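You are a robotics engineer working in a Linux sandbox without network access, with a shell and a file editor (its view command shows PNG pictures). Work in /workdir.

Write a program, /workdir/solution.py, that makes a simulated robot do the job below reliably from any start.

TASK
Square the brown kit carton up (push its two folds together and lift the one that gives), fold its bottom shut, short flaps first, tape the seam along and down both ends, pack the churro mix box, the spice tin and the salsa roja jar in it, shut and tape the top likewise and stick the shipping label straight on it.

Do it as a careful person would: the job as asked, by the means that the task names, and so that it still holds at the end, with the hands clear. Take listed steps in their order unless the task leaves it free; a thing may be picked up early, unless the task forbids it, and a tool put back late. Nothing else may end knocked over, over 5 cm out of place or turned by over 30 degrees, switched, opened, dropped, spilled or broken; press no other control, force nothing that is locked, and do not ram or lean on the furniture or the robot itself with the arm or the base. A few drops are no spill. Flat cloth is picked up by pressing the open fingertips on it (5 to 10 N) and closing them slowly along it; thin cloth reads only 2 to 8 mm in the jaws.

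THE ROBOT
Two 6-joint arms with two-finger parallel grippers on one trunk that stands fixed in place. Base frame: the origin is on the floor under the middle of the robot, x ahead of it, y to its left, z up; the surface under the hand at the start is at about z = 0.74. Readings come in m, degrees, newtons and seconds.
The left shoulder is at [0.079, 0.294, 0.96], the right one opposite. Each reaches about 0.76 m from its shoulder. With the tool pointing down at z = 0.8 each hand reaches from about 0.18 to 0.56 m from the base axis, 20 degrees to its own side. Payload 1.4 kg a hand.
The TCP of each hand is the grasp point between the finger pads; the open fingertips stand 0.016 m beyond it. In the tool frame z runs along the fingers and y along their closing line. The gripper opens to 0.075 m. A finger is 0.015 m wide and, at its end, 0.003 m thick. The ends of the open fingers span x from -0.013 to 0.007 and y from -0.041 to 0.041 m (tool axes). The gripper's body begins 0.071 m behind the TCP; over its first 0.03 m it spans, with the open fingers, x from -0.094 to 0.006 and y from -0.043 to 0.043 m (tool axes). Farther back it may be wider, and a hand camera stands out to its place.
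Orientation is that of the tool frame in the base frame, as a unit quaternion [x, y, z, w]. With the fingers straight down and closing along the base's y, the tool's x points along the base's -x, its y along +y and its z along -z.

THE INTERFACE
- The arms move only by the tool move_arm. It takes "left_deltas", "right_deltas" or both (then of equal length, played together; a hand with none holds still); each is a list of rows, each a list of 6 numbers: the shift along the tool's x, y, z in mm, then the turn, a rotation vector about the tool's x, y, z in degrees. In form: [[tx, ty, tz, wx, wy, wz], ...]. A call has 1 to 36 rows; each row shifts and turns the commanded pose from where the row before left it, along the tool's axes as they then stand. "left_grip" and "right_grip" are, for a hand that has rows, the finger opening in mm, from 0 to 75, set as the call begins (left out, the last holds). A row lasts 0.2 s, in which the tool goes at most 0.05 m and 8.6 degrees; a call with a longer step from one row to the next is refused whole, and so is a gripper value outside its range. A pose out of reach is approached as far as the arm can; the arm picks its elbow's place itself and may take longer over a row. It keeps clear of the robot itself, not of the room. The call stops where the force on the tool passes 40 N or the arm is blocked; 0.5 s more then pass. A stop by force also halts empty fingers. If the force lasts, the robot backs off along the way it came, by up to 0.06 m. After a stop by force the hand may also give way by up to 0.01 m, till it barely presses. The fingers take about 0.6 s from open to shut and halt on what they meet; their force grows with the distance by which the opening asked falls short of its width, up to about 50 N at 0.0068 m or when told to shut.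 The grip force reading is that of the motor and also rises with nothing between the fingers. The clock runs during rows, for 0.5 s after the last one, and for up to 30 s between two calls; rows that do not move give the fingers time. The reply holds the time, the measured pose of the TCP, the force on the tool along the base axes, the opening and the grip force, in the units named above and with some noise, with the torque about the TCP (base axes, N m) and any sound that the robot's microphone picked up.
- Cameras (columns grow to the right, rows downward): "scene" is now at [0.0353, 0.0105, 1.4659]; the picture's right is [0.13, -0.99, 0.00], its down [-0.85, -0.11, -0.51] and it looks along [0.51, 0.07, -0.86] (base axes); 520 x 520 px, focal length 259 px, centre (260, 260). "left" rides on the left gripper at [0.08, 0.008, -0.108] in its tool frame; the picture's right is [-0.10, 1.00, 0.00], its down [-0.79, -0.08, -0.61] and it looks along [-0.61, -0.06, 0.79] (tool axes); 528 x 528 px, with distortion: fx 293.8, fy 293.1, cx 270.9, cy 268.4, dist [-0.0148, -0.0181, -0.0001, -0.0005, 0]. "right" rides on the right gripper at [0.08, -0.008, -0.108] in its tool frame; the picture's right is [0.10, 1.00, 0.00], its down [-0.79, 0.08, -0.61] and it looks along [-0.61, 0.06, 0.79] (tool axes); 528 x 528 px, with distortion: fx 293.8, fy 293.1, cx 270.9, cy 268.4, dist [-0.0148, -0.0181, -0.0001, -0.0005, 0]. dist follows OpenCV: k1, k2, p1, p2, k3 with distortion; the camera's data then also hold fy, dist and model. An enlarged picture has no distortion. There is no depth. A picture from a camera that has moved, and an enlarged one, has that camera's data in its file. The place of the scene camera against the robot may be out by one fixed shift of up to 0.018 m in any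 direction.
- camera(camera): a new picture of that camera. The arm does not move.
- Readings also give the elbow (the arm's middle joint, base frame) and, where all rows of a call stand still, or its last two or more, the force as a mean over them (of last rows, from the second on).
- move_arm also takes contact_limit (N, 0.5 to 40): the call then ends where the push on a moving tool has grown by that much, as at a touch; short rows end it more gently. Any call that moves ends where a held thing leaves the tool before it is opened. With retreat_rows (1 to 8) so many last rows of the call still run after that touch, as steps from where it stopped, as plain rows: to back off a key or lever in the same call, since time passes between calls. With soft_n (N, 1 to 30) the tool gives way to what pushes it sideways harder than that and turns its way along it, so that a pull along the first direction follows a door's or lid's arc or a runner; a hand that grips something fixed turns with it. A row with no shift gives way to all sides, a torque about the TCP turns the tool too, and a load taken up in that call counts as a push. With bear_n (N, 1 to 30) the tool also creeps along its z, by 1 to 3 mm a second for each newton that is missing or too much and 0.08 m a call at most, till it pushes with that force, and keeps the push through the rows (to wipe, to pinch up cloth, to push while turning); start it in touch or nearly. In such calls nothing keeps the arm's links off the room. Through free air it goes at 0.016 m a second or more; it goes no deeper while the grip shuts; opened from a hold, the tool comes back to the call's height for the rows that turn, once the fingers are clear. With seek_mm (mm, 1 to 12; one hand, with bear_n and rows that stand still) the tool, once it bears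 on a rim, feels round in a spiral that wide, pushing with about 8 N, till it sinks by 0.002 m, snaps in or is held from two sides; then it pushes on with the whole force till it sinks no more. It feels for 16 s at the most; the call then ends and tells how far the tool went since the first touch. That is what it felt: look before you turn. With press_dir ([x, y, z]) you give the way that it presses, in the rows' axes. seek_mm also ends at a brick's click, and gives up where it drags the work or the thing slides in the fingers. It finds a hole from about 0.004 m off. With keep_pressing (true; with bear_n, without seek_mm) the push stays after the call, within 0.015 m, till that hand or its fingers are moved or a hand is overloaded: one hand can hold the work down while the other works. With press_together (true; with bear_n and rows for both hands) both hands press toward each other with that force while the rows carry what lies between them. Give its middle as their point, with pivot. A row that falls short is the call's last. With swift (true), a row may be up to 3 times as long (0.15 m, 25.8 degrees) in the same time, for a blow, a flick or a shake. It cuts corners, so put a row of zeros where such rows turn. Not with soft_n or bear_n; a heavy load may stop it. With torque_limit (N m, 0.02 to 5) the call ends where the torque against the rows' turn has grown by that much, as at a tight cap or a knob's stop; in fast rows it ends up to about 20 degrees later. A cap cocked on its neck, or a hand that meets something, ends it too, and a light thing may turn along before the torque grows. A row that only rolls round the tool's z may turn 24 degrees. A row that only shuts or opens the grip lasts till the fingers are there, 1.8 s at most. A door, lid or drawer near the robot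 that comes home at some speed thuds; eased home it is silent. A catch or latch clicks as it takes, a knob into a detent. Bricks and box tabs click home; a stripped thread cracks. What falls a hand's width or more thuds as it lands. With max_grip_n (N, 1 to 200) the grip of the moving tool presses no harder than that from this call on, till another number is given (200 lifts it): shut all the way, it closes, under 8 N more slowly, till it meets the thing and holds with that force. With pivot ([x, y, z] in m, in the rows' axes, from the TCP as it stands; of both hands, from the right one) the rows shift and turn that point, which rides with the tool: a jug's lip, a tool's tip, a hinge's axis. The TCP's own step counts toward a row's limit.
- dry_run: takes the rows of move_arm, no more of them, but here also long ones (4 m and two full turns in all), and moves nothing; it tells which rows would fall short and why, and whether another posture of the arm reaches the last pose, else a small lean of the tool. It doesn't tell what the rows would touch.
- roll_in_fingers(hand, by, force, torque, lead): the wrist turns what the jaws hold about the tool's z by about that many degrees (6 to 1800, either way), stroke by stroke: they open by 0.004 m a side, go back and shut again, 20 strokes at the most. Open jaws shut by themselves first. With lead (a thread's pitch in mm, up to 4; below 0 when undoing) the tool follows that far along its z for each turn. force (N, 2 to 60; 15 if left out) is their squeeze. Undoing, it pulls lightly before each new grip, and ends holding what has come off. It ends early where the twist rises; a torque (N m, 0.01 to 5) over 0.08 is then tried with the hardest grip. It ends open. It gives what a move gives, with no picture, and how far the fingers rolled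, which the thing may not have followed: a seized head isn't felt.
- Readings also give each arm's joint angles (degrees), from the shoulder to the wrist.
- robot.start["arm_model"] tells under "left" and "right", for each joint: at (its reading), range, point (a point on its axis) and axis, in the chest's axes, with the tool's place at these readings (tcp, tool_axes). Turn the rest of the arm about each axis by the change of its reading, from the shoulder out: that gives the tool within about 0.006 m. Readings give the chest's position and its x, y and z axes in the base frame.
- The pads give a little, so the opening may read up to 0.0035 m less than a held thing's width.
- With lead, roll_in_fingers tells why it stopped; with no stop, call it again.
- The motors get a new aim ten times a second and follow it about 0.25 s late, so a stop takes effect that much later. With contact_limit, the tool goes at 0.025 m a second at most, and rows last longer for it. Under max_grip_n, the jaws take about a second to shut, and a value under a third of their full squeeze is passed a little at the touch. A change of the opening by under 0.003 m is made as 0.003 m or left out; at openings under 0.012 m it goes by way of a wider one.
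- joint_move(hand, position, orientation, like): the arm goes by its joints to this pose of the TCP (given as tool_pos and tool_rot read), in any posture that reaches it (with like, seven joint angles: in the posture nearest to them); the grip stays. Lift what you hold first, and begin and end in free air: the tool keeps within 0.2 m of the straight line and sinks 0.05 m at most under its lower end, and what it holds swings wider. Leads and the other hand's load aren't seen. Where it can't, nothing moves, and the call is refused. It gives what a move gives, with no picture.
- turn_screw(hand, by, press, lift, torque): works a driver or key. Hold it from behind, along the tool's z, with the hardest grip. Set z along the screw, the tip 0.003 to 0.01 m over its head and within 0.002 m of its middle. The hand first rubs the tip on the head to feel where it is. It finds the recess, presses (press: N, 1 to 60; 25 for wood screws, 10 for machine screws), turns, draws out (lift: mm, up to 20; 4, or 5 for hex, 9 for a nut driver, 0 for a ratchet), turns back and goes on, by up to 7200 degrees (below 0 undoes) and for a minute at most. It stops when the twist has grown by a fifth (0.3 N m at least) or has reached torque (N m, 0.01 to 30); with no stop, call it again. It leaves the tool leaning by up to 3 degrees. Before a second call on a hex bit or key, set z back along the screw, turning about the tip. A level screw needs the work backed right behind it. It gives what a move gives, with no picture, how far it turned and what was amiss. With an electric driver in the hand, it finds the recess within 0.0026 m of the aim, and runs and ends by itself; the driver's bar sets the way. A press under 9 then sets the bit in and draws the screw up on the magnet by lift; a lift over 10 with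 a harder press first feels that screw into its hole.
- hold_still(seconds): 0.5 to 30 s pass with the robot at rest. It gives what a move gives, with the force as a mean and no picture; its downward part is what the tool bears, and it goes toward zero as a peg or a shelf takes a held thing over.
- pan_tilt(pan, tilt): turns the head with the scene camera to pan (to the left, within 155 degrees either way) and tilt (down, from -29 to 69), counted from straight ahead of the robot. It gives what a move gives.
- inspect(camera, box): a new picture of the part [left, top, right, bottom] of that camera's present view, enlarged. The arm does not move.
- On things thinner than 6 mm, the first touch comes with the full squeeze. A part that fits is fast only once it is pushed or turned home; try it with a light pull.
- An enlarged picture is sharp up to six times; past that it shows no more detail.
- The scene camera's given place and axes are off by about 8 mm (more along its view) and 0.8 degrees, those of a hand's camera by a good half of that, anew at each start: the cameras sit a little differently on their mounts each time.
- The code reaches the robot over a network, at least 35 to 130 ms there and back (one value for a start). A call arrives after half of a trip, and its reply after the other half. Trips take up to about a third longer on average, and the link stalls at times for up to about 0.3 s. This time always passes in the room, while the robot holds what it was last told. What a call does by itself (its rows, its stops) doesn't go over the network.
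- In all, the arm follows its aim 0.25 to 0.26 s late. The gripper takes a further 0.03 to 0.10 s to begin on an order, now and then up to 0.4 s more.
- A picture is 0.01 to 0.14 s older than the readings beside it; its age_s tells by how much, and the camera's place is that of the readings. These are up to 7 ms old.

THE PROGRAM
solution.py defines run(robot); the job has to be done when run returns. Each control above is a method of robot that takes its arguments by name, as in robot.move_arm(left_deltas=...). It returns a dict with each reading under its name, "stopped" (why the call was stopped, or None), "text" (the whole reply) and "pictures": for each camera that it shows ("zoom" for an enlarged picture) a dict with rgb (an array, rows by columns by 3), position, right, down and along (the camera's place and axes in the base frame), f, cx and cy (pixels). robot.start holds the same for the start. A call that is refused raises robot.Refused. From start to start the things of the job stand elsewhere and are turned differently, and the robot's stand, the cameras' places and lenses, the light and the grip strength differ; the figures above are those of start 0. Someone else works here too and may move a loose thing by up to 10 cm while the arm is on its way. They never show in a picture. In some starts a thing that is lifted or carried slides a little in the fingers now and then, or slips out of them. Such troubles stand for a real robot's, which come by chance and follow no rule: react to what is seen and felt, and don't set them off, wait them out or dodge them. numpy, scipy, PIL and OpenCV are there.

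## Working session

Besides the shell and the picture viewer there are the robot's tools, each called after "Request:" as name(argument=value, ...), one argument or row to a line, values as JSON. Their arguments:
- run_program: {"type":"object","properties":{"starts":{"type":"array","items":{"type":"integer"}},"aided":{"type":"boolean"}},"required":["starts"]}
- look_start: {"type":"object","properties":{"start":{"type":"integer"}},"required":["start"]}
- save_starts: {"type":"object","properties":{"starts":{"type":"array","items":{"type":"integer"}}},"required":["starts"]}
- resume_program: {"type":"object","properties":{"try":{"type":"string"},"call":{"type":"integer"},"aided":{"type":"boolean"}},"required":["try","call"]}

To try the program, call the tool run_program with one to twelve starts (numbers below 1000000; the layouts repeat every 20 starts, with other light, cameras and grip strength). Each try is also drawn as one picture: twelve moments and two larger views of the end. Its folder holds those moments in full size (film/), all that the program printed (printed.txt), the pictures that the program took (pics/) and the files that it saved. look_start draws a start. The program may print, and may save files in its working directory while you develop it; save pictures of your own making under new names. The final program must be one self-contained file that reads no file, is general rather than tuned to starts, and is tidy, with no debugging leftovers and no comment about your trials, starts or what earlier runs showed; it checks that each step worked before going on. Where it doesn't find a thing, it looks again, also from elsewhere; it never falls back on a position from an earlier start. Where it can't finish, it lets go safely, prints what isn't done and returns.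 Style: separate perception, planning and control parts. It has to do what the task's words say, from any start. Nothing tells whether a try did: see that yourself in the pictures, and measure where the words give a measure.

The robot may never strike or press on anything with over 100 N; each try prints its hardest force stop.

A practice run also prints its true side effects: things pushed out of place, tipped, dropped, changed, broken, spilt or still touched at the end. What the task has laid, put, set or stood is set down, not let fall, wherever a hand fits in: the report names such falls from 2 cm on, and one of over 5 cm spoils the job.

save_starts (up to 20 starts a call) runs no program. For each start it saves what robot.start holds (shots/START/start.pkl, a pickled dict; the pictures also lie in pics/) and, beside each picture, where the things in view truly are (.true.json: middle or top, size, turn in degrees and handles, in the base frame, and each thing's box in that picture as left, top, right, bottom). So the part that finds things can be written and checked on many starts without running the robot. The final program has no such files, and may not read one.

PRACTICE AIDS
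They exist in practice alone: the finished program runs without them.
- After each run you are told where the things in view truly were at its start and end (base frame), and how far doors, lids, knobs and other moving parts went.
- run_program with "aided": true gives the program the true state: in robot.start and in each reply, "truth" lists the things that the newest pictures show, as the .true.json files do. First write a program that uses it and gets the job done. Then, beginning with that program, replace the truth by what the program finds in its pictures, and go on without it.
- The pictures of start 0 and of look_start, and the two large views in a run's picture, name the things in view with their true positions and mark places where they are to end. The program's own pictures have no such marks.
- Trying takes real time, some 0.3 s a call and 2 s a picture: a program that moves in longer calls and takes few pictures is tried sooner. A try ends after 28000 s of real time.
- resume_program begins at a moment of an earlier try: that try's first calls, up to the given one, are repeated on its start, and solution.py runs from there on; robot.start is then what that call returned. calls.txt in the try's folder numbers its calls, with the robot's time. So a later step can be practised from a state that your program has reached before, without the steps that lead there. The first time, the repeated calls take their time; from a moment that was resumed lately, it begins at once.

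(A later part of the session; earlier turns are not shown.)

```bash
cd /workdir && cat src/70_bench.py src/75_roller.py src/90_run.py && cat dev/full.py dev/y4.py build.sh
```

```text
# ======================================================================================
# Control: keeping track of the things on the table, and carrying them
# ======================================================================================

SURE, LIKELY = .4, .3  # the least fits at which a thing counts as seen
NEAR, FAR = (.02, .02, 8), (.12, .12, 30)


def planned(plan, score, what):
    if score <= -9:
        raise Failure(f"no way to {what}")
    return plan


class Bench:
    def __init__(self, robot):
        self.room = Room()
        self.rig = Rig(robot, self.room)
        self.table = None
        self.carton = None
        self.poses, self.homes = {}, {}
        self.packed = {}  # poses in the carton
        self.lost = set()

    def rest(self, *hands):
        goals = {hand: rest_pose(hand) for hand in hands if gap(self.rig.tool(hand), rest_pose(hand))[0] > .04}
        if goals:
            self.rig.travel(goals)

    def idle_hands(self):
        return [hand for hand in HANDS if self.rig.idle(hand)]

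    def overview(self):
        return [self.rig.view("scene", CORNERS * [.3, .24, .04] + [.5, y, TABLE + .04]) for y in (.25, -.17, -.6)]

    def survey(self):
        """Finds all things and calibrates the arms and cameras on them."""
        rig, room = self.rig, self.room
        room.solids["unknown"] = UNKNOWN
        rig.face_table()
        rig.travel({hand: rest_pose(hand) for hand in HANDS}, dict.fromkeys(HANDS, OPEN))
        views = self.overview()
        self.table, (carton, fit) = find_table(views), find_flat_carton(views)
        if fit < .15:
            raise Failure("the flat carton is not to be seen")
        carton = carton.place
        found = {name: find_thing(views, name, whereabouts(name, carton, self.table)) for name in SHAPES}
        looks = [look_poses(hand, apply(planar(*carton, TABLE), [.075 - .11 * SIDE[hand], 0, 0]), room.without(), 5)
                 for hand in HANDS]
        for poses in zip(*looks):
            rig.travel(dict(zip(HANDS, poses)))
            views += [rig.view(hand) for hand in HANDS]
        calibration, carton, places, share = calibrate(views, carton, {n: p for n, (p, q) in found.items() if q > SURE})
        if share < .6:
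            raise Failure("the cameras do not agree on the things' places")
        rig.recalibrate(calibration)
        self.table = find_table(views[:3])
        room.solids[LEAFLET] = leaflet_solids(find_leaflet(views[:3], carton)[0])
        self.note_carton(Carton(carton, corner=FLAT))
        self.poses = {}
        for name, place in places.items():
            self.confirm(name, views, resting(name, *place))
        for name in sorted(set(SHAPES) - set(self.poses)):
            self.find(name, whereabouts(name, carton, self.table), views)
        room.solids["feeder"] = [solid(self.poses[LABEL], FEEDER_SIZE, FEEDER_MIDDLE)]
        del room.solids["unknown"]

    def note(self, name, T):
        self.poses[name], self.room.solids[name] = T, thing_solids(name, T)
        self.lost.discard(name)

    def note_carton(self, carton):
        self.carton, self.room.solids["carton"] = carton, sheets(carton.faces())

    def sight_carton(self, *guesses):
        """The best fit of the carton in a new view, near the guesses or else far around them; the first is favoured."""
        views = [self.rig.view("scene", self.carton.T[:3, 3] + CORNERS * [.2, .25, .1])]
        fits = [fit_carton(views, guess, NEAR) for guess in guesses]
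        if max(fit for _, fit in fits) < .5:
            fits += [fit_carton(views, guess, FAR) for guess in guesses]
        carton, fit = fits[np.argmax([fit + .04 * (k % len(guesses) == 0) for k, (_, fit) in enumerate(fits)])]
        skews = (-7, 7) if fit < .5 and carton.loose and carton.corner > 70 else ()
        return max([(carton, fit)] + [fit_carton(views, carton.but(corner=carton.corner + skew), NEAR) for skew in skews],
                   key=lambda found: found[1])

    def see_carton(self, *other_guesses):
        """Measures the carton, with the idle hands out of the way where they hide too much of it."""
        carton, fit = self.sight_carton(self.carton, *other_guesses)
        if fit < SURE and self.idle_hands():
            self.rest(*self.idle_hands())
            carton, fit = self.sight_carton(self.carton, *other_guesses)
        if fit > LIKELY:
            self.note_carton(carton)
        return fit > LIKELY

    def expect_carton(self):
        """Makes sure that the carton has stayed in its place while the hands came to it."""
        carton, fit = self.sight_carton(self.carton)
        if fit > SURE and carton.off(self.carton.place) > .016:
            self.note_carton(carton)
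            raise Failure("the carton is not where it was")

    def confirm(self, name, views, T):
        """Whether the views show the thing about at this pose; if so, its true pose is noted."""
        place, fit = fit_thing(views, name, place_of(T), (.012, .012, 8))
        if fit > SURE:
            self.note(name, resting(name, *place))
        return fit > SURE

    def find(self, name, where=None, views=()):
        """Looks for a thing with the scene camera, then with the idle hands from above."""
        rig, where = self.rig, where or on_table(self.table)
        others = [apply(T, ROLL * (other == GUN)) for other, T in self.poses.items()
                  if other != name and other in self.room.solids]

        def allowed(x, y):
            return np.all([where(x, y)] + [np.hypot(x - p[0], y - p[1]) > .035 for p in others], 0)

        if not views:
            self.rest(*self.idle_hands())
        views = list(views) or self.overview()
        lookouts = [(hand, np.array([self.table[0] + depth, SIDE[hand] * y, TABLE]))
                    for hand in sorted(self.idle_hands(), reverse=name == GUN)
                    for depth, y in ((.15, .15), (.25, .05), (.15, .35 if hand == LEFT else .5))]
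        for hand, target in [(None, None)] + lookouts:
            if hand:
                self.rest(*set(self.idle_hands()) - {hand})
                rig.travel({hand: look_poses(hand, target, self.room.without(), 1)[0]})
                views.append(rig.view(hand))
            place, fit = max((find_thing(some, name, allowed) for some in (views, views[-1:])), key=lambda found: found[1])
            if fit > SURE:
                return self.note(name, resting(name, *place))
        raise Failure(f"the {name} is not to be seen")

    def take(self, hand, name, grasp):
        """Picks a thing up; false if it is not where it was or is missed."""
        rig = self.rig
        rig.travel({hand: backed(self.poses[name] @ grasp, APPROACH)}, {hand: OPEN})
        if not self.confirm(name, [rig.view(hand)], self.poses[name]):
            return False
        at = self.poses[name] @ grasp
        rig.stroke({hand: [backed(at, .045), at]}, wait=.2)
        if gap(rig.tool(hand), at)[0] < .012:
            rig.grip({hand: 0}, max_grip_n=SQUEEZES[name])
            if abs(rig.widths[hand] - gripped_width(name)) < .006:
                del self.room.solids[name]
                self.homes.setdefault(name, self.poses[name])
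                rig.loads[hand] = Load(name, inv(rig.tool(hand)) @ self.poses[name], WEIGHTS[name], ROLL * (name == GUN))
                rig.stroke({hand: [shifted(at, (.05 if name == GUN else .02) * Z)]})
                return True
        rig.grip({hand: OPEN}, max_grip_n=200)
        rig.stroke({hand: [backed(at, APPROACH)]})
        return False

    def put(self, hand, goal):
        """Sets what the hand holds down at the goal and backs away."""
        rig, load = self.rig, self.rig.loads[hand]
        at = goal @ inv(load.T)
        rig.travel({hand: shifted(at, (.04 if load.name == GUN else .02) * Z)})
        rig.stroke({hand: [shifted(at, -.002 * Z)]}, speed=.08)
        if not rig.holds(hand):
            raise Failure(f"the {load.name} has slipped out of the fingers")
        rig.loads[hand] = None
        rig.stroke({hand: [at]})
        rig.grip({hand: OPEN}, max_grip_n=200)
        self.note(load.name, resting(load.name, *place_of(rig.tool(hand) @ load.T)))
        rig.stroke({hand: [backed(at, APPROACH)]}, speed=.2)
        if not self.confirm(load.name, [rig.view(hand)], self.poses[load.name]):
            self.find(load.name)

    def carry(self, name, choose, hands=HANDS):
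        """Carries a thing to the best of the goals; choose() gives these and their costs."""
        for _ in range(3):
            hand, grasp, goal = plan_transfer(name, self.poses[name], *choose(), self.room.without(name), hands)
            self.rest(*set(self.idle_hands()) - {hand})
            if self.take(hand, name, grasp):
                return self.put(hand, goal)
            self.find(name)
        raise Failure(f"the {name} could not be picked up")

    def back_off(self):
        """Draws the hands back from whatever they touch, each the way that gains it most room."""
        rig, solids = self.rig, self.room.without()
        for hand in HANDS:
            if rig.loads[hand] and not rig.holds(hand):
                self.lost.add(rig.loads[hand].name)
                rig.loads[hand] = None
            if not rig.loads[hand] and rig.openings[hand] < rig.widths[hand] - .0015:
                rig.grip({hand: min(rig.widths[hand] + .015, OPEN)}, max_grip_n=200)
        rig.stroke({hand: [rig.tool(hand)] for hand in HANDS})
        for _ in range(3):
            paths = {}
            for hand in HANDS:
                T = rig.tool(hand)
                ways = unit([Z, -T[:3, 2], Z - T[:3, 2], Z - T[:3, 2] + SIDE[hand] * Y - X])
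                margin, room = ease(hand, np.array([T] + [shifted(T, .045 * way) for way in ways]), rig.balls(hand), solids)
                if room[0] < .025 and (margin[1:] > 0).any():
                    paths[hand] = [shifted(T, .045 * ways[room[1:].argmax()])]
            if paths:
                rig.stroke(paths, speed=.08)

    def let_go(self):
        """Frees the hands, sets down what they hold and takes them to their rests."""
        self.back_off()
        for hand in HANDS:
            load = self.rig.loads[hand]
            if load and load.name != LABEL:
                self.put(hand, self.poses[load.name])
        self.rest(*HANDS)


# ======================================================================================
# Control: the tape gun's roller
# ======================================================================================

LAYING = 6.5  # the force with which tape is rolled on


class Roller:
    """Guides the roller along the tape's way. Sight and touch tell by how much it is off its reckoned place."""

    def __init__(self, rig, carton):
        self.rig, self.carton = rig, carton
        self.error, self.doubt = np.zeros(3), .012 ** 2 * np.eye(3)
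        self.drag = 0.

    def learn(self, direction, value, noise):
        gain = self.doubt @ direction / (direction @ self.doubt @ direction + noise ** 2)
        self.error = self.error + gain * (value - self.error @ direction)
        self.doubt = self.doubt - np.outer(gain, direction @ self.doubt)

    def sight(self):
        """Measures the gun with the scene camera; false if its hub is hidden."""
        gun = self.rig.tool(RIGHT) @ self.rig.loads[RIGHT].T
        view = self.rig.view("scene", apply(gun, HUB) + .06 * CORNERS, bare=[RIGHT])
        values, directions, fit = find_hub(view, gun)
        if fit > SURE:
            for direction, value in zip(directions, values):
                self.learn(direction, value, .002)
        return fit > SURE

    def aim(self, along, elevation, off=0., force=0., drag=0.):
        gun, push = on_seam(self.carton, along, elevation, off)
        held = self.rig.loads[RIGHT].T
        way = np.cross(push, gun[:3, 2])
        return Aim(shifted(gun, -self.error) @ inv(held), force * push + drag * way, apply(held, ROLLER))

    def glide(self, *steps, speed=.12):
        """Takes the roller through places (along, elevation, off) without pressing."""
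        self.rig.stroke({RIGHT: [self.aim(*step) for step in steps]}, speed=speed)

    def bear(self, along, elevation, force=LAYING, rolling=True):
        """Rolls to the place under the force, or comes down on it; true if tape was heard to run."""
        rig = self.rig
        rig.stroke({RIGHT: [self.aim(along, elevation, 0, force, rolling * self.drag)]}, speed=.1)
        gun, push = on_seam(self.carton, along, elevation)
        exerted = rig.exerted(RIGHT)
        self.doubt = self.doubt + .003 ** 2 * np.outer(push, push)
        if exerted @ push > 1.5:
            self.learn(push, (self.error + rig.lag(RIGHT)) @ push, .001)
        self.drag = np.clip(exerted @ np.cross(push, gun[:3, 2]), -1.5, 2.5)
        return rig.heard("rip")

    def stick(self, start, end, elevation):
        """Presses tape on a wall and rolls it on; true if it took."""
        ran = self.bear(start, elevation, rolling=False)
        if not ran:
            ran = self.bear(start, elevation, LAYING + 1.5, rolling=False)
        return self.bear(end, elevation) or ran


def run(robot):
    job = Job(robot)
    steps = job.steps()
    try:
        while steps:
            job.attempt(*steps[0][1:])
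            steps.pop(0)
    except (Failure, robot.Refused) as failure:
        print(f"Stopped because {failure}. Not done:", "; ".join(step[0] for step in steps))
    for ending in (job.let_go, job.return_gun, job.let_go):
        try:
            ending()
        except (Failure, robot.Refused) as failure:
            print(f"Could not tidy up: {failure}")
def body(robot): whole(robot)
def body(robot):
    b=load('/workdir/runs/035_start16/ck_1.pkl')
    b.places=Places(b.carton.but(corner=FLAT),b.table,b.fixtures(),b.room.solids[GUN]);say(b.places.squaring,b.places.turning,b.places.upright(b.carton,b.fixtures())[1])
    save(b,'x');whole(robot,'ck_x.pkl',2,11)
#!/bin/sh
/workdir/mk.sh
( echo "import sys; sys.path.insert(0,'/workdir/lib')"; echo "from harness import *"; cat $1; echo; echo "def run(robot): main(robot, body)" ) > /workdir/solution.py
```

```bash
cd /workdir && cat lib/harness.py | head -150; ls runs/049_start10; cat runs/049_start10/log.txt | cut -c1-200 | head -60
```

```text
"""dev harness: logging, checkpoints for resume"""
import os,re,sys,time,pickle,contextlib,traceback,glob
import numpy as np, cv2
from core import *
np.set_printoptions(precision=3,suppress=True,linewidth=200)
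class Spy:
    def __init__(s,robot,n=0): s.r=robot;s.start=robot.start;s.Refused=robot.Refused;s.n=n;s.truth={};s.clock=0;s.see(robot.start)
    def see(s,rep):
        s.clock=rep.get('clock',s.clock)
        t=rep.get('truth') or []
        if isinstance(t,dict): t=t.get('things',[])
        for x in t: s.truth[x['name']]=x
    def __getattr__(s,name):
        f=getattr(s.r,name)
        def call(**k):
            try: rep=f(**k)
            finally: s.n+=1
            s.see(rep)
            if rep.get('stopped'): print('  !stopped',name,rep['stopped'])
            return rep
        return call
SPY=None;DRY=False
def start_no():
    m=re.search(r'start(\d+)',os.getcwd());return int(m.group(1)) if m else -1
def say(*a): print(f'[{SPY.n} {SPY.clock:.0f}s]',*a)
def save(job,tag):
    r=job.rig.robot;job.rig.robot=None
    pickle.dump((job,SPY.n,SPY.truth),open(f'ck_{tag}.pkl','wb'));job.rig.robot=r
def load(path):
    job,SPY.n,SPY.truth=pickle.load(open(path,'rb'));job.rig.robot=SPY
    if not hasattr(job.rig,'routes'): job.rig.routes={h:[] for h in HANDS}
    if DRY:
        m=SPY.r;m.job=job;Bench.belief=lambda b:b.carton and b.carton.faces();rig=job.rig;m.T={h:rig.tool(h) for h in HANDS};m.th.update(job.poses);m.w=dict(rig.widths)
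        for h,l in rig.loads.items(): m.held[h]=l and (l.name,l.T)
        rig.calibration=Calibration();rig.commanded=dict(m.T);rig.read(m.reply());rig.scene=m.start['pictures']['scene']
    elif 'left_tool_pos' in SPY.start: job.rig.read(SPY.start)
    return job
def snap(job,p,r=.2,tag=''):
    v=job.rig.view('scene',CORNERS*r*[1,1,.5]+p);cv2.imwrite(f'snap_{SPY.n:03d}{tag}.png',v.rgb[...,::-1]);return v
def tr(name,*keys):
    t=SPY.truth.get(name)
    return t and [t.get(k) for k in keys or ('centre','yaw','tilt')]
def flaps(end):
    return [SPY.truth.get(f'brown kit carton {w} {end} flap',{}).get('now') for w in WALLS]
def corner():
    for k,t in SPY.truth.items():
        if 'left wall' in k: return t['now']
        if 'back wall' in k: return 180-t['now']
def main(robot,body):
    global SPY
    SPY=Spy(robot)
    with open('log.txt','w',buffering=1) as f, contextlib.redirect_stdout(f):
        try: body(SPY)
        except Exception: traceback.print_exc(limit=-4,file=f)
        say('end')
TRACE=None
def n0(v): return '['+' '.join('%.0f'%x if x is not None else '-' for x in v)+']'
def trace(job):
    """logs every move to trace.txt"""
    global TRACE,JOB
    JOB=job;keep_views()
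    TRACE=open('trace.txt','a',buffering=1);send=Rig.send
    def logged(rig,commands,*a,**k):
        names=[f.name for f in traceback.extract_stack()[:-1] if f.name not in('send','logged','main','run','<module>')][-3:]
        try: send(rig,commands,*a,**k)
        finally:
            G=job.carton.ground[:3,:3] if job.carton else np.eye(3);t=''
            for h in commands:
                A=rig.aims[h];t+=f" {h[0].upper()} lag{n0((apply(rig.tool(h),A.at)-apply(A.T,A.at))@G*1e3)} F{n0(np.array(rig.reply[h+'_contact_force'])@G)} w{rig.widths[h]*1e3:.0f}"
            c=tr('brown kit carton');end='top' if job.carton and job.carton.stance==ON_BOTTOM else 'bottom'
            snd=' '.join(re.findall(r'[^.\n]*(?:heard|ound:|microphone)[^.\n]*',rig.reply['text']))
            if c: t+=f" | {n0(np.array(c[0])*1e3)} {c[1]:.0f} {c[2]} c{corner() or 0:.0f} {n0(flaps(end))}"
            print(f"{SPY.n} {SPY.clock:.0f}s {'/'.join(names)}{t} {snd} {rig.reply['stopped'] or ''}",file=TRACE)
    Rig.send=logged
def hsnap(job,hand,tag='h'): cv2.imwrite(f'snap_{SPY.n+1:03d}{tag}.png',job.rig.view(hand).rgb[...,::-1])
def true_carton(job):
    t=tr('brown kit carton')
    if not t: return job.carton
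    c=job.carton;yaw=c.place[2]+wrap(t[1]-c.place[2],180);p=np.array(t[0])[:2]
    n=heading(yaw+90)[:2];p=p+.077*n*np.sign((c.place[:2]-p)@n);return c.but(place=(p[0],p[1],yaw))
def true_gun(job):
    """corrects the load pose by the truth (gun not flat)"""
    rig=job.rig;g=SPY.truth['red tape gun'];T=rig.tool(RIGHT)@rig.loads[RIGHT].T;h,c=apply(inv(T),[g['handles'][0],g['centre']])
    a=unit([.094,.017,0]);b=unit(c-h);ax=np.cross(a,b);D=pose(h,turn(np.degrees(ax)));say('gun error',n0(h*1e3),n0(np.degrees(ax)));rig.loads[RIGHT].T=rig.loads[RIGHT].T@D
def look_at(hand,target,facing,solids,other,dist=(.45,.65)):
    r=np.random.default_rng(0);S=unit(r.normal(0,1,(20000,3)));S=S[(S@facing<-.25)&(S[:,2]<-.1)&(S[:,0]<.35)]
    P=np.array([placed(frame(s,unit(r.normal(0,1,3)))@frame(unit([-.7,0,.79]),X).T,EYE,target-r.uniform(*dist)*s) for s in S]);m=merit(hand,P[:,None],hand_balls(OPEN),solids,.03);P,S=P[m>.5],S[m>.5]
    d=apart(arm_balls(hand,inverse(hand,P)[0],hand_balls(OPEN)),other);k=np.argmax(np.minimum(d,.05)*20-.5*np.abs(S@facing+.65));say('look',S[k],d[k]);return P[k]
def hzoom(job,hand,p,r):
    rig=job.rig
    if not hasattr(rig,'hv') or hand not in rig.hv: rig.hv={hand:rig.view(hand)}
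    v=rig.hv[hand];v.readings=dict(rig.readings);v.T=rig.calibration.camera_pose(v);uv=v.project(np.array([p]))[0];d=np.linalg.norm(p-v.T[:3,3]);k=int(293*r/d);uv=np.clip(uv,k,527-k)
    pic=rig.robot.inspect(camera=hand,box=[int(uv[0]-k),int(uv[1]-k),int(uv[0]+k),int(uv[1]+k)])['pictures']['zoom'];cv2.imwrite(f'snap_{SPY.n:03d}h.png',pic['rgb'][...,::-1])
def watch(job):
    """logs the roller's steps"""
    for name in ('bear','glide','sight'):
        def wrapd(r,*a,f=getattr(Roller,name),name=name,**k):
            out=f(r,*a,**k);rig=r.rig;c=r.carton;G=rig.tool(RIGHT)@rig.loads[RIGHT].T;g=SPY.truth.get('red tape gun');t=''
            if g:
                tc=true_carton(job);h,m=np.array(g['handles'][0]),np.array(g['centre']);d=m-apply(G,[.094,.017,0]);t=n0(apply(inv(tc.lid),apply(G,ROLLER)+d+(d-(h-G[:3,3]))*1.4)*1e3)+' box'+n0((tc.place-c.place)*[1e3,1e3,1])
            say(name,np.round(a[-1] if name=='glide' else a,3),out,'at',n0(apply(inv(c.lid),apply(G,ROLLER)+r.error)*1e3),'true',t,'F',n0(rig.exerted(RIGHT)@c.lid[:3,:3]),'e',n0(r.error@c.lid[:3,:3]*1e3));return out
        setattr(Roller,name,wrapd)
def ends(job):
    rig=job.rig;c=job.carton
    for h in HANDS:
        rig.travel({h:look_at(h,apply(c.lid,[-END*SIDE[h],0,-.02]),-SIDE[h]*c.lid[:3,0],job.room.without(),rig.body(OTHER[h]),(.25,.4))},{h:OPEN});hsnap(job,h,h[0]);job.rest(h)
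    snap(job,c.lid[:3,3])

def keep_views():
    """saves each view with its pose and the truth, for offline vision work"""
    view=Rig.view
    def logged(rig,*a,**k):
        v=view(rig,*a,**k)
        if not DRY: pickle.dump((dict(camera=v.camera,T=v.T,K=v.K,dist=v.dist,mount=v.mount,readings=v.readings,clear=v.clear.astype(bool),png=cv2.imencode('.png',v.rgb)[1]),SPY.truth,
            [f.name for f in traceback.extract_stack()[:-1]][-4:],JOB and (JOB.carton,JOB.poses)),open(f'view_{SPY.n:03d}.pkl','wb'))
        return v
    Rig.view=logged
JOB=None
def get_view(path):
    d,truth,names,state=pickle.load(open(path,'rb'));K=d['K']
    v=View(d['camera'],dict(rgb=cv2.imdecode(d['png'],1),f=K[0,0],fy=K[1,1],cx=K[0,2],cy=K[1,2],dist=d['dist']),d['T'])
    v.clear=d['clear'].astype(np.float32);v.mount=d['mount'];v.readings=d['readings'];v.truth=truth;v.names=names;v.state=state;return v

TN={BOX:BOX,TIN:TIN,JAR:JAR,GUN:'red tape gun',LABEL:'shipping label'}
def true_place(job):
    """true place of the carton in the program's convention, and its tilt"""
    t=tr('brown kit carton')
    if not t: return None
    if t[0][2]<.76: return np.array([*t[0][:2],t[1]])
    if job.carton.stance==LYING: return np.array([*t[0][:2],job.carton.place[2]+wrap(t[1]-job.carton.place[2],180)])
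    return true_carton(job).place
def spy_on(job):
    """logs failures, sightings and picks"""
    def wrap_(cls,name,after):
        f=getattr(cls,name)
        def g(s,*a,**k):
            out=f(s,*a,**k);after(s,out,*a);return out
        setattr(cls,name,g)
    def sighted(b,out,*a):
        c,fit=out;t=true_place(b);who=[f.name for f in traceback.extract_stack()[:-2] if f.name not in('g','attempt','see_carton','main','body','run','<module>','h')][-2:]
        say(' see','/'.join(who),'%.2f'%fit,c.stance[:9],n0(c.place*[1e3,1e3,1]),'c%.0f'%c.corner,n0([*c.short,*c.long]),'err',t is not None and n0((c.place-t)*[1e3,1e3,1]),'c%.0f'%(corner() or 0),n0(flaps('top' if c.stance==ON_BOTTOM else 'bottom')))
        if 'expect_carton' in who and not DRY:
            for h in HANDS: b.rig.view(h)
    def confirmed(b,out,name,*a):
        t=SPY.truth.get(TN[name]);p=place_of(b.poses[name]) if name in b.poses else np.zeros(3)
        say(' confirm',name[:5],out,n0(p*[1e3,1e3,1]),t and n0([*((p[:2]-(t['handles'][0] if name==GUN else t['centre'])[:2])*1e3),wrap(p[2]-t['yaw'],180)*(name!=JAR)]))
    wrap_(Bench,'sight_carton',sighted);wrap_(Bench,'confirm',confirmed);wrap_(Bench,'find',lambda b,o,n,*a:confirmed(b,'found',n))
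    init=Failure.__init__
    def failed(e,*a):
        init(e,*a);who=[f.name for f in traceback.extract_stack()[:-1] if f.name not in('g','attempt','main','body','run','<module>','send','logged')][-4:]
calls.txt
ck_0.pkl
ck_1.pkl
ck_2.pkl
film
film.png
log.txt
pics
printed.txt
solution.py
trace.txt
view_004.pkl
view_005.pkl
view_006.pkl
view_008.pkl
view_009.pkl
view_011.pkl
view_012.pkl
view_014.pkl
view_015.pkl
view_017.pkl
view_018.pkl
view_020.pkl
view_021.pkl
view_024.pkl
view_033.pkl
view_035.pkl
view_036.pkl
view_037.pkl
view_039.pkl
view_040.pkl
view_041.pkl
view_044.pkl
view_046.pkl
view_047.pkl
view_048.pkl
view_056.pkl
view_059.pkl
view_060.pkl
view_061.pkl
view_067.pkl
view_070.pkl
view_071.pkl
view_072.pkl
view_079.pkl
view_081.pkl
view_082.pkl
view_083.pkl
view_090.pkl
view_092.pkl
view_093.pkl
view_094.pkl
view_098.pkl
view_100.pkl
view_101.pkl
view_102.pkl
view_108.pkl
view_110.pkl
view_111.pkl
view_112.pkl
view_121.pkl
view_124.pkl
view_125.pkl
view_126.pkl
view_132.pkl
view_134.pkl
view_136.pkl
view_137.pkl
view_138.pkl
view_162.pkl
view_164.pkl
view_165.pkl
view_166.pkl
view_193.pkl
view_195.pkl
view_196.pkl
view_197.pkl
view_201.pkl
view_203.pkl
view_204.pkl
view_205.pkl
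view_225.pkl
view_227.pkl
view_228.pkl
view_229.pkl
view_232.pkl
view_234.pkl
view_235.pkl
view_236.pkl
view_239.pkl
view_244.pkl
view_245.pkl
view_246.pkl
[21 20s]  confirm churr True [376 126 -110] [-8 -3 -2]
[21 20s]  confirm spice True [284 166 -84] [-6 -2 -2]
[21 20s]  confirm salsa True [287 299 -82] [-4 -3 -0]
[21 20s]  confirm tape  True [337 -474 -13] [-21 0 -0]
[21 20s]  confirm label True [493 177 -125] [-10 -6 -1]
[21 20s] DONE 0 finding the things
[24 45s]  confirm tape  True [335 -477 -13] [-23 -3 0]
[33 57s]  confirm tape  False [514 -527 -105] [-14 -1 -1]
[37 59s]  confirm tape  found [506 -528 -104] [-22 -2 0]
[39 64s]  see slide_flat/expect_carton 0.88 lying [307 -100 -78] c2 [0 0 0 0] err [-13 -1 -1] c2 [0 -0 0 0]
[44 73s]  see square_up/slide_flat 0.91 lying [420 -202 -109] c2 [0 0 0 0] err [-15 -2 -1] c2 [0 -0 0 0]
[46 77s]  see break_open/expect_carton 0.92 lying [420 -203 -109] c2 [0 0 0 0] err [-15 -3 -1] c2 [0 -0 0 0]
[56 98s]  see square_up/square 0.67 lying [419 -167 -108] c90 [0 0 0 0] err [-16 -3 -1] c89 [0 -0 0 0]
[56 98s] DONE 1 squaring the carton
[59 112s]  see lead/expect_carton 0.74 lying [419 -167 -108] c90 [0 0 0 0] err [-16 -3 -1] c89 [0 -0 0 0]
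[67 122s]  see roll_up/lead 0.66 on its op [373 -101 -78] c91 [0 0 0 0] err [-11 -2 -1] c88 [0 -0 1 0]
[67 122s] DONE 2 standing it bottom up
[70 129s]  see crease/expect_carton 0.41 on its op [372 -88 -80] c78 [0 0 0 0] err [-12 10 -3] c88 [0 -0 1 0]
[79 141s]  see fold_short_flaps/crease 0.58 on its op [384 -101 -72] c96 [32 0 0 0] err [-11 -9 -1] c84 [-2 -0 -0 29]
[81 144s]  see crease/expect_carton 0.59 on its op [384 -101 -72] c96 [32 0 0 0] err [-11 -9 -1] c84 [-2 -0 -0 29]
[90 155s]  see fold_short_flaps/crease 0.68 on its op [382 -107 -68] c94 [32 32 0 0] err [-11 -6 -1] c86 [-1 30 -1 29]
[92 158s]  see overbend_short_flaps/expect_carton 0.54 on its op [422 -160 -98] c94 [32 32 0 0] err [-18 -6 -1] c86 [-1 30 -1 29]
[94 158s] FAIL seal/fold_short_flaps/overbend_short_flaps/expect_carton the carton is not where it was
[98 164s]  see whole/recover 0.67 on its op [421 -160 -98] c94 [32 32 0 0] err [-18 -6 -1] c86 [-1 30 -1 29]
[100 169s]  see lead/expect_carton 0.56 on its op [423 -161 -98] c94 [32 32 0 0] err [-16 -7 -1] c86 [-1 30 -1 29]
[108 177s]  see shift/lead 0.50 on its op [369 -64 -89] c96 [32 32 0 0] err [-14 -9 -0] c84 [-0 30 -1 29]
[110 180s]  see overbend_short_flaps/expect_carton 0.59 on its op [370 -64 -90] c96 [32 32 0 0] err [-13 -9 -1] c84 [-0 30 -1 29]
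[121 198s]  see fold_short_flaps/overbend_short_flaps 0.59 on its op [370 -64 -90] c93 [90 90 0 0] err [-14 -5 -1] c87 [-2 96 -2 94]
[124 202s]  see lead/expect_carton 0.51 on its op [370 -65 -90] c93 [90 90 0 0] err [-14 -6 -1] c87 [-2 96 -2 94]
[132 211s]  see shift/lead 0.29 on its op [425 -157 -79] c93 [90 90 0 0] err [-20 -4 -0] c88 [0 93 -2 86]
[134 215s]  see shift/lead 0.67 on its op [428 -157 -80] c93 [90 90 0 0] err [-17 -5 -1] c88 [0 93 -2 86]
[136 222s]  see shut_long_flaps/expect_carton 0.40 on its op [431 -157 -80] c92 [90 90 0 0] err [-13 -5 -1] c88 [0 93 -2 86]
  !stopped move_arm stopped in row 3 (left hand): the arm was blocked (hand on something outside); the commanded pose is now the measured one
[156 248s] FAIL whole/seal/shut_long_flaps/stroke stopped in row 3 (left hand): the arm was blocked (hand on something outside); the commanded pose is now the m
[162 255s]  see whole/recover 0.60 on its op [437 -151 -77] c92 [90 90 50 50] err [-15 -4 -0] c87 [48 92 53 89]
[164 261s]  see shut_long_flaps/expect_carton 0.46 on its op [437 -151 -78] c91 [90 90 50 50] err [-14 -5 -1] c87 [48 92 53 89]
[187 289s] FAIL _run_code/whole/seal/shut_long_flaps the long flaps do not lie flat
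[193 298s]  see whole/recover 0.61 on its op [461 -155 -83] c89 [90 90 50 50] err [-17 -1 -1] c90 [48 92 53 87]
[195 304s]  see turn/expect_carton 0.61 on its op [461 -154 -83] c89 [90 90 50 50] err [-17 -1 -1] c90 [48 92 53 87]
[201 309s]  see shift/turn 0.57 on its op [418 -149 -76] c87 [90 90 50 50] err [-16 2 -0] c92 [48 92 53 89]
[203 312s]  see shut_long_flaps/expect_carton 0.57 on its op [418 -149 -76] c87 [90 90 50 50] err [-16 2 -0] c92 [48 92 53 89]
[218 325s] FAIL whole/seal/shut_long_flaps/fold a flap does not give
Traceback (most recent call last):
  File "/workdir/lib/core.py", line 2733, in seal
    self.shut_long_flaps()
    ~~~~~~~~~~~~~~~~~~~~^^
  File "/workdir/lib/core.py", line 2660, in shut_long_flaps
    self.fold(RIGHT, far, pushes[RIGHT], 6.5, (lambda level: Aim(grip, level - 4 * Z)) if gripped else None)
    ~~~~~~~~~^^^^^^^^^^^^^^^^^^^^^^^^^^^^^^^^^^^^^^^^^^^^^^^^^^^^^^^^^^^^^^^^^^^^^^^^^^^^^^^^^^^^^^^^^^^^^^^
  File "/workdir/lib/core.py", line 2596, in fold
    raise Failure("a flap does not give")
core.Failure: a flap does not give
[225 335s]  confirm tape  False [506 -528 -104] [-24 -2 1]
[229 337s]  confirm tape  found [511 -529 -106] [-22 -2 -0]
[232 342s]  confirm tape  False [511 -529 -106] [-33 0 4]
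[236 344s]  confirm tape  found [523 -531 -110] [-22 -2 -0]
[239 348s]  confirm tape  True [524 -535 -109] [-21 -6 1]
[246 353s]  confirm tape  found [551 -538 -118] [-21 -1 -1]
[246 353s] FAIL _run_code/whole/return_gun/carry the tape gun could not be picked up
Traceback (most recent call last):
```

```bash
cd /workdir && sed -n 150,200p lib/harness.py; cut -c1-190 runs/049_start10/trace.txt | sed -n 8,125p
```

```text
        init(e,*a);who=[f.name for f in traceback.extract_stack()[:-1] if f.name not in('g','attempt','main','body','run','<module>','send','logged')][-4:]
        if who[-1]!='find_route': say('FAIL','/'.join(who),str(a[0])[:110])
    Failure.__init__=failed
def whole(robot,resume=None,first=0,last=99):
    Bench.belief=lambda b:b.carton and b.carton.faces()
    b=load(resume) if resume else Job(robot)
    trace(b);watch(b);spy_on(b)
    if DRY: robot.r.job=b
    try:
        for k,step in list(enumerate(b.steps()))[first:last]:
            b.attempt(*step[1:]);say('DONE',k,step[0]);save(b,str(k))
            if k in(3,8,9) and not DRY: snap(b,b.carton.lid[:3,3],.16)
    except Failure: traceback.print_exc(limit=-3,file=sys.stdout)
    if last==99:
        b.let_go()
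        if GUN in b.homes: b.return_gun()
        b.let_go()
        if b.carton.stance==ON_BOTTOM and not DRY: ends(b)
    return b
23 45s carry/take/travel R lag[1 0 2] F[-3 -2 0] w75 | [320 -99 742] -77 0 c2 [0 -0 0 0]  
25 46s carry/take/stroke R lag[0 -2 2] F[1 1 -1] w75 | [320 -99 742] -77 0 c2 [0 -0 0 0]  
26 48s carry/take/grip R lag[-0 -1 2] F[-0 -1 0] w22 | [320 -99 742] -77 0 c2 [0 -0 0 0]  
27 49s carry/take/stroke R lag[2 2 2] F[-0 -1 -7] w22 | [320 -99 742] -77 0 c2 [0 -0 0 0]  
28 52s carry/put/travel R lag[4 -1 5] F[-7 -11 -5] w22 | [320 -99 742] -77 0 c2 [0 -0 0 0]  
29 53s carry/put/stroke R lag[5 -0 6] F[0 0 -3] w22 | [320 -99 742] -77 0 c2 [0 -0 0 0]  
30 55s carry/put/stroke R lag[1 -2 -1] F[-7 -7 -1] w22 | [320 -99 742] -77 0 c2 [0 -0 0 0]  
31 56s carry/put/grip R lag[1 -1 -1] F[2 1 0] w75 | [320 -99 742] -77 0 c2 [0 -0 0 0]  
32 57s carry/put/stroke R lag[1 -1 -2] F[0 0 -1] w75 | [320 -99 742] -77 0 c2 [0 -0 0 0]  
34 59s find/rest/travel R lag[2 0 1] F[2 3 3] w75 | [320 -99 742] -77 0 c2 [0 -0 0 0]  
38 64s square_up/slide_flat/travel L lag[-2 9 4] F[4 1 -0] w0 R lag[2 -0 1] F[0 0 1] w0 | [320 -99 742] -77 0 c2 [0 -0 0 0]  
42 70s square_up/slide_flat/stroke L lag[-8 11 -1] F[9 3 -1] w0 R lag[-0 -2 -2] F[-0 0 -0] w0 | [435 -200 742] -108 0 c2 [0 -0 0 0]  
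43 73s slide_flat/rest/travel L lag[-1 -12 1] F[-4 1 2] w0 R lag[-2 0 -3] F[0 0 -1] w0 | [435 -200 742] -108 0 c2 [0 -0 0 0]  
45 77s square/break_open/travel L lag[-15 1 5] F[-1 -5 3] w0 R lag[-0 1 4] F[-0 -2 1] w6 | [435 -200 742] -108 0 c2 [0 -0 0 0]  
49 79s square/break_open/stroke L lag[-15 -5 0] F[-2 -9 7] w0 R lag[5 2 -2] F[-2 -3 3] w6 | [435 -200 742] -108 0 c2 [0 -0 0 0]  
50 80s square/break_open/stroke L lag[-17 -4 1] F[-1 -4 2] w0 R lag[4 2 -0] F[-0 -1 3] w6 | [435 -200 742] -108 0 c2 [0 -0 0 0]  
51 85s square/break_open/stroke L lag[1 -6 2] F[-9 -1 1] w0 R lag[-10 -3 10] F[8 -3 2] w6 | [440 -164 756] -108 7 c3 [0 -0 0 0]  
52 86s square_up/square/stroke L lag[-2 -5 2] F[-5 -1 2] w0 R lag[-7 -5 -3] F[7 2 1] w6 | [439 -163 742] -109 0 c50 [0 -0 0 0]  
53 90s square_up/square/stroke L lag[-8 -4 1] F[-3 0 2] w0 R lag[4 1 3] F[7 3 4] w6 | [439 -171 748] -106 4 c135 [0 -0 0 0]  
55 98s square_up/square/stroke L lag[-0 -6 -2] F[2 6 -5] w0 R lag[-1 -1 1] F[-2 -2 -0] w6 | [435 -164 742] -107 0 c89 [0 -0 0 0]  
57 102s lead/rest/travel R lag[1 1 -1] F[-4 -2 -3] w6 | [435 -164 742] -107 0 c89 [0 -0 0 0]  
58 112s roll_up/lead/travel L lag[-6 7 4] F[1 -1 2] w70 | [435 -164 742] -107 0 c89 [0 -0 0 0]  
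62 114s lead/grip_flap/stroke L lag[-10 6 3] F[-3 -3 2] w70 | [435 -164 742] -107 0 c89 [0 -0 0 0]  
63 115s lead/grip_flap/grip L lag[-8 8 11] F[0 1 -1] w3 | [428 -163 748] -107 5 c89 [0 -0 -10 0]  
64 120s roll_up/lead/stroke L lag[-12 2 9] F[-0 -4 -0] w3 | [309 -115 868] -77 90 c88 [0 -0 4 0]  
65 121s roll_up/lead/grip L lag[-9 10 3] F[1 2 1] w70 | [309 -116 866] -77 90 c88 [0 -0 1 0]  
66 122s roll_up/lead/stroke L lag[-9 12 5] F[-7 -6 -4] w70 | [309 -116 866] -77 90 c88 [0 -0 1 0]  
68 126s crease/rest/travel L lag[-6 -10 0] F[-3 3 3] w70 | [309 -116 866] -77 90 c88 [0 -0 1 0]  
69 129s fold_short_flaps/crease/travel R lag[0 -1 2] F[2 -4 -2] w70 | [309 -116 866] -77 90 c88 [0 -0 1 0]  
73 132s crease/grip_flap/stroke R lag[-0 -1 0] F[-2 1 2] w70 | [309 -116 866] -77 90 c88 [0 -0 1 0]  
74 133s crease/grip_flap/grip R lag[0 -1 -0] F[-1 1 2] w3 | [312 -120 867] -75 90 c88 [0 -0 1 -0]  
75 137s fold_short_flaps/crease/stroke R lag[11 15 25] F[4 -4 22] w4 | [345 -118 868] -79 81 c90 [3 -0 -0 58]  
76 139s fold_short_flaps/crease/stroke R lag[1 -1 1] F[1 -3 1] w3 | [322 -117 866] -71 90 c84 [-2 -0 -0 32]  
77 140s fold_short_flaps/crease/grip R lag[2 0 2] F[1 1 0] w70 | [322 -117 865] -71 90 c84 [-2 -0 -0 29]  
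78 141s fold_short_flaps/crease/stroke R lag[0 -1 -1] F[-0 -1 -1] w70 | [322 -117 865] -71 90 c84 [-2 -0 -0 29]  
80 144s fold_short_flaps/crease/travel R lag[0 -1 2] F[-0 -4 -1] w70 | [322 -117 865] -71 90 c84 [-2 -0 -0 29]  
84 145s crease/grip_flap/stroke R lag[-0 0 3] F[-0 2 2] w70 | [322 -117 865] -71 90 c84 [-2 -0 -0 29]  
85 147s crease/grip_flap/grip R lag[0 -0 1] F[-0 -0 -1] w3 | [318 -129 865] -67 90 c87 [-1 0 -0 29]  
86 151s fold_short_flaps/crease/stroke R lag[-8 -2 14] F[1 -1 10] w3 | [320 -124 868] -67 89 c86 [-1 58 -1 29]  
87 153s fold_short_flaps/crease/stroke R lag[0 1 1] F[0 -2 -0] w3 | [322 -130 865] -67 90 c86 [-1 33 -1 29]  
88 154s fold_short_flaps/crease/grip R lag[0 -1 -0] F[1 0 -1] w70 | [322 -131 865] -67 89 c86 [-1 30 -1 29]  
89 155s fold_short_flaps/crease/stroke R lag[2 -2 1] F[3 -4 -3] w70 | [322 -131 865] -67 89 c86 [-1 30 -1 29]  
91 158s fold_short_flaps/overbend_short_flaps/travel L lag[-5 7 2] F[-5 -3 -3] w0 R lag[0 3 6] F[0 -3 0] w0 | [363 -145 865] -97 90 c86 [-1 30 -1 29]  
95 160s let_go/back_off/stroke L lag[-6 5 -0] F[2 2 1] w0 R lag[1 -1 -1] F[-1 -0 -1] w0 | [363 -145 865] -97 90 c86 [-1 30 -1 29]  
96 161s let_go/back_off/stroke R lag[1 -1 0] F[-0 -3 -2] w0 | [363 -145 865] -97 90 c86 [-1 30 -1 29]  
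97 164s let_go/rest/travel L lag[-3 -14 -1] F[-2 2 1] w0 R lag[0 1 -1] F[1 1 1] w0 | [363 -145 865] -97 90 c86 [-1 30 -1 29]  
99 169s shift/lead/travel R lag[1 1 2] F[0 1 1] w70 | [363 -145 865] -97 90 c86 [-1 30 -1 29]  
103 171s lead/grip_flap/stroke R lag[1 1 3] F[-1 2 1] w70 | [363 -145 865] -97 90 c86 [-1 30 -1 29]  
104 172s lead/grip_flap/grip R lag[2 0 1] F[-0 0 -0] w3 | [361 -145 865] -97 90 c86 [-0 30 -1 29]  
105 174s shift/lead/stroke R lag[2 -1 2] F[3 -3 -1] w3 | [307 -56 866] -89 90 c84 [-0 30 -1 29]  
106 176s shift/lead/grip R lag[2 -1 2] F[-0 -0 0] w70 | [306 -56 865] -89 90 c84 [-0 30 -1 29]  
107 177s shift/lead/stroke R lag[1 -0 -0] F[0 1 -0] w70 | [306 -56 865] -89 90 c84 [-0 30 -1 29]  
109 180s fold_short_flaps/overbend_short_flaps/travel L lag[-4 5 3] F[1 2 0] w0 R lag[1 1 1] F[1 1 0] w0 | [306 -56 865] -89 90 c84 [-0 30 -1 29]  
113 182s fold_short_flaps/overbend_short_flaps/stroke L lag[-11 5 5] F[-5 -3 0] w0 R lag[3 0 4] F[1 -0 2] w0 | [306 -59 865] -89 90 c85 [-2 45 -2 45]  
114 183s fold_short_flaps/overbend_short_flaps/stroke L lag[-6 9 10] F[2 3 7] w0 R lag[-1 2 7] F[-0 2 6] w0 | [308 -60 865] -89 89 c86 [-3 69 -3 69]  
115 184s fold_short_flaps/overbend_short_flaps/stroke L lag[-10 9 -4] F[3 2 4] w0 R lag[2 -1 -4] F[-3 -0 5] w0 | [307 -60 865] -89 89 c88 [-2 104 -2 108]  
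116 185s fold_short_flaps/overbend_short_flaps/stroke L lag[-19 9 -6] F[1 -2 1] w0 R lag[6 -2 -2] F[-2 -0 3] w0 | [307 -60 865] -89 89 c87 [-2 126 -2 138]  
117 186s fold_short_flaps/overbend_short_flaps/stroke L lag[-15 7 2] F[3 3 4] w0 R lag[9 -3 0] F[-2 -1 1] w0 | [306 -60 865] -89 89 c87 [-2 154 -2 146]  
118 187s fold_short_flaps/overbend_short_flaps/stroke L lag[-13 7 1] F[2 0 1] w0 R lag[8 -3 0] F[-5 5 3] w0 | [306 -60 865] -89 89 c87 [-2 153 -2 144]  
120 198s fold_short_flaps/overbend_short_flaps/stroke L lag[-8 7 3] F[-4 -7 -5] w0 R lag[-1 -1 1] F[1 -5 -4] w0 | [307 -60 865] -89 89 c87 [-2 96 -2 94]  
122 200s lead/rest/travel R lag[3 2 1] F[1 1 -0] w0 | [307 -60 865] -89 89 c87 [-2 96 -2 94]  
123 202s shift/lead/travel L lag[-7 10 0] F[2 3 0] w70 | [307 -60 865] -89 89 c87 [-2 96 -2 94]  
127 205s lead/grip_flap/stroke L lag[-6 9 4] F[-0 1 2] w70 | [307 -60 865] -89 89 c87 [-2 96 -2 94]  
128 206s lead/grip_flap/grip L lag[-6 7 3] F[-1 -1 1] w3 | [308 -60 865] -87 89 c88 [-0 93 -2 86]  
129 209s shift/lead/stroke L lag[-10 12 4] F[-2 -1 -0] w3 | [370 -167 865] -79 89 c88 [0 93 -2 86]  
130 210s shift/lead/grip L lag[-7 13 5] F[-0 -0 0] w70 | [369 -167 865] -79 89 c88 [0 93 -2 86]  
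131 211s shift/lead/stroke L lag[-8 15 6] F[-3 -2 -3] w70 | [369 -167 865] -79 89 c88 [0 93 -2 86]  
133 215s see_carton/rest/travel L lag[-7 -9 2] F[2 -1 -0] w70 | [369 -167 865] -79 89 c88 [0 93 -2 86]  
135 222s seal/shut_long_flaps/travel L lag[-10 13 1] F[-2 -1 -1] w60 R lag[1 -4 1] F[0 -5 -2] w0 | [369 -167 865] -79 89 c88 [0 93 -2 86]  
139 224s seal/shut_long_flaps/stroke L lag[-7 12 6] F[1 1 3] w60 | [369 -167 865] -79 89 c88 [0 93 -2 86]  
140 226s seal/shut_long_flaps/grip L lag[-7 12 5] F[-0 -0 -0] w3 | [374 -166 865] -77 89 c87 [0 93 -1 86]  
141 228s shut_long_flaps/fold/stroke R lag[1 -7 -6] F[1 6 7] w0 L lag[-9 15 3] F[-5 -6 2] w3 | [374 -166 865] -77 89 c88 [0 93 26 86]  
142 229s shut_long_flaps/fold/stroke R lag[2 -8 -12] F[0 6 5] w0 L lag[-9 15 3] F[-3 -5 3] w3 | [374 -166 865] -77 89 c88 [0 93 47 86]  
143 229s shut_long_flaps/fold/stroke R lag[2 6 -0] F[0 5 4] w0 L lag[-9 13 4] F[1 -2 6] w3 | [371 -167 865] -78 90 c87 [0 93 48 86]  
144 230s shut_long_flaps/fold/stroke R lag[4 12 1] F[0 -1 3] w0 L lag[-8 12 4] F[-1 -1 6] w3 | [371 -167 865] -78 90 c87 [0 93 61 86]  
145 231s shut_long_flaps/fold/stroke R lag[4 13 -2] F[0 -3 2] w0 L lag[-7 9 4] F[-1 -2 3] w3 | [371 -167 865] -78 90 c87 [0 93 84 89]  
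146 232s seal/shut_long_flaps/stroke L lag[-6 9 6] F[0 0 2] w3 R lag[7 11 -10] F[-1 -2 12] w0 | [371 -167 865] -77 90 c87 [0 93 90 90]  
147 234s seal/shut_long_flaps/grip L lag[-6 10 5] F[-1 -1 -1] w30 | [371 -167 865] -77 90 c87 [0 93 90 90]  
148 235s seal/shut_long_flaps/stroke L lag[-9 13 -2] F[-3 -2 -3] w30 | [370 -167 865] -77 90 c87 [0 93 90 90]  
149 237s seal/shut_long_flaps/stroke L lag[-7 10 3] F[2 1 2] w0 | [370 -167 865] -77 90 c87 [0 93 90 90]  
150 239s shut_long_flaps/fold/stroke L lag[-13 16 -11] F[-0 -5 5] w0 | [372 -167 865] -77 89 c87 [15 93 90 90]  
151 240s shut_long_flaps/fold/stroke L lag[-13 12 -7] F[2 -1 5] w0 | [373 -167 865] -77 89 c87 [29 93 90 90]  
152 241s shut_long_flaps/fold/stroke L lag[-11 4 -0] F[-4 -5 4] w0 | [374 -167 865] -77 89 c87 [39 93 90 90]  
153 242s shut_long_flaps/fold/stroke L lag[-7 -6 6] F[-1 -6 5] w0 | [374 -166 865] -77 89 c87 [45 93 90 90]  
154 243s shut_long_flaps/fold/stroke L lag[-4 -11 11] F[-4 -5 8] w0 | [375 -166 865] -77 89 c87 [54 93 90 90]  
155 246s seal/shut_long_flaps/stroke L lag[-10 7 -1] F[1 2 11] w0 | [375 -166 864] -77 89 c87 [90 93 90 90]  
156 248s seal/shut_long_flaps/stroke L lag[0 0 0] F[-1 -1 2] w42 | [378 -165 865] -77 89 c88 [80 93 85 89]  stopped in row 3 (left hand): the arm was blocked (hand on something outside); the
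157 249s let_go/back_off/stroke L lag[-1 -0 1] F[-0 -1 2] w42 R lag[-12 31 55] F[1 6 2] w0 | [378 -165 865] -77 89 c88 [79 93 80 89]  
158 250s let_go/back_off/stroke L lag[-8 -4 -15] F[-5 -4 -1] w42 | [376 -164 865] -77 89 c87 [50 92 58 89]  
159 251s let_go/back_off/stroke L lag[-9 -3 -14] F[-0 -1 0] w42 | [376 -164 865] -77 89 c87 [48 92 53 89]  
160 252s let_go/back_off/stroke L lag[-6 -3 -15] F[-3 -3 -2] w42 | [376 -164 865] -77 89 c87 [48 92 53 89]  
161 255s let_go/rest/travel L lag[-6 -11 32] F[-2 2 1] w42 R lag[-7 21 -43] F[0 0 0] w0 | [376 -164 865] -77 89 c87 [48 92 53 89]  
163 261s seal/shut_long_flaps/travel L lag[-10 -4 -12] F[5 2 1] w60 R lag[2 13 78] F[0 -3 -2] w0 | [376 -164 865] -77 89 c87 [48 92 53 89]  
167 263s seal/shut_long_flaps/stroke L lag[-10 -3 -11] F[1 0 1] w60 | [377 -165 865] -77 89 c88 [49 92 53 89]  
168 264s seal/shut_long_flaps/grip L lag[-11 -3 -14] F[2 -0 0] w0 | [377 -165 865] -77 89 c88 [48 92 53 89]  
169 266s shut_long_flaps/fold/stroke R lag[-5 -16 11] F[1 5 2] w0 | [377 -165 865] -77 89 c88 [48 92 53 89]  
170 267s shut_long_flaps/fold/stroke R lag[-7 -15 6] F[1 4 -0] w0 | [377 -165 865] -77 89 c88 [48 92 53 89]  
171 268s shut_long_flaps/fold/stroke R lag[-7 -11 15] F[-0 -1 -1] w0 | [377 -165 865] -77 89 c88 [48 92 53 89]  
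172 269s shut_long_flaps/fold/stroke R lag[-5 1 20] F[-0 -1 -1] w0 | [377 -165 865] -77 89 c88 [48 92 53 89]  
173 270s shut_long_flaps/fold/stroke R lag[-4 -3 13] F[-0 -1 2] w0 | [376 -165 865] -77 89 c88 [48 92 58 89]  
174 271s shut_long_flaps/fold/stroke R lag[-3 -8 7] F[1 5 4] w0 | [375 -165 865] -77 90 c87 [48 92 65 89]  
175 272s shut_long_flaps/fold/stroke R lag[3 28 14] F[0 -0 2] w0 | [375 -165 865] -77 90 c87 [48 92 62 89]  
176 273s seal/shut_long_flaps/stroke L lag[-11 -3 -14] F[0 0 1] w0 R lag[4 26 6] F[1 1 4] w0 | [375 -165 865] -77 90 c87 [48 92 72 89]  
177 274s seal/shut_long_flaps/grip L lag[-11 -4 -15] F[1 -1 1] w30 | [375 -165 865] -77 90 c87 [48 92 72 89]  
178 275s seal/shut_long_flaps/stroke L lag[-9 -1 -18] F[-5 -3 -3] w30 | [375 -165 865] -77 90 c87 [48 92 72 89]  
179 278s seal/shut_long_flaps/stroke L lag[-7 -1 -13] F[4 2 2] w0 | [375 -165 865] -77 90 c87 [48 92 72 89]  
180 280s shut_long_flaps/fold/stroke L lag[-38 9 -53] F[-0 -2 2] w0 | [375 -165 865] -77 90 c87 [48 92 72 89]  
181 281s shut_long_flaps/fold/stroke L lag[-27 -1 -37] F[-2 -3 -2] w0 | [378 -169 865] -78 90 c90 [48 92 72 89]  
182 282s shut_long_flaps/fold/stroke L lag[-19 -10 -23] F[-1 -4 2] w0 | [378 -169 865] -78 90 c90 [57 92 72 89]  
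183 283s shut_long_flaps/fold/stroke L lag[-16 -14 -15] F[-2 -4 5] w0 | [382 -170 864] -81 89 c92 [66 92 72 89]  
184 283s shut_long_flaps/fold/stroke L lag[-14 -18 -5] F[-1 -3 8] w0 | [383 -170 863] -81 89 c92 [73 92 72 89]  
185 286s seal/shut_long_flaps/stroke L lag[-5 -33 -3] F[2 -3 15] w0 | [385 -169 862] -81 88 c92 [65 92 71 89]  
186 288s seal/shut_long_flaps/stroke L lag[-11 -60 -9] F[1 -8 24] w41 | [398 -166 862] -83 89 c92 [64 92 74 89]  
187 289s seal/shut_long_flaps/stroke R lag[-6 23 52] F[-0 8 2] w0 | [398 -166 862] -83 89 c92 [64 92 53 89]  
188 291s let_go/back_off/stroke L lag[3 -2 14] F[-1 -2 3] w42 R lag[-1 11 57] F[1 6 3] w0 | [400 -165 863] -82 89 c90 [49 92 53 88]  
189 293s let_go/back_off/stroke L lag[-10 -3 -19] F[0 -0 -0] w42 | [402 -164 865] -82 89 c90 [48 92 53 87]  
190 294s let_go/back_off/stroke L lag[-9 -4 -13] F[-1 -1 -2] w42 | [402 -164 865] -82 89 c90 [48 92 53 87]  
191 295s let_go/back_off/stroke L lag[-7 -2 -13] F[-4 -2 -3] w42 | [402 -164 865] -82 89 c90 [48 92 53 87]  
```

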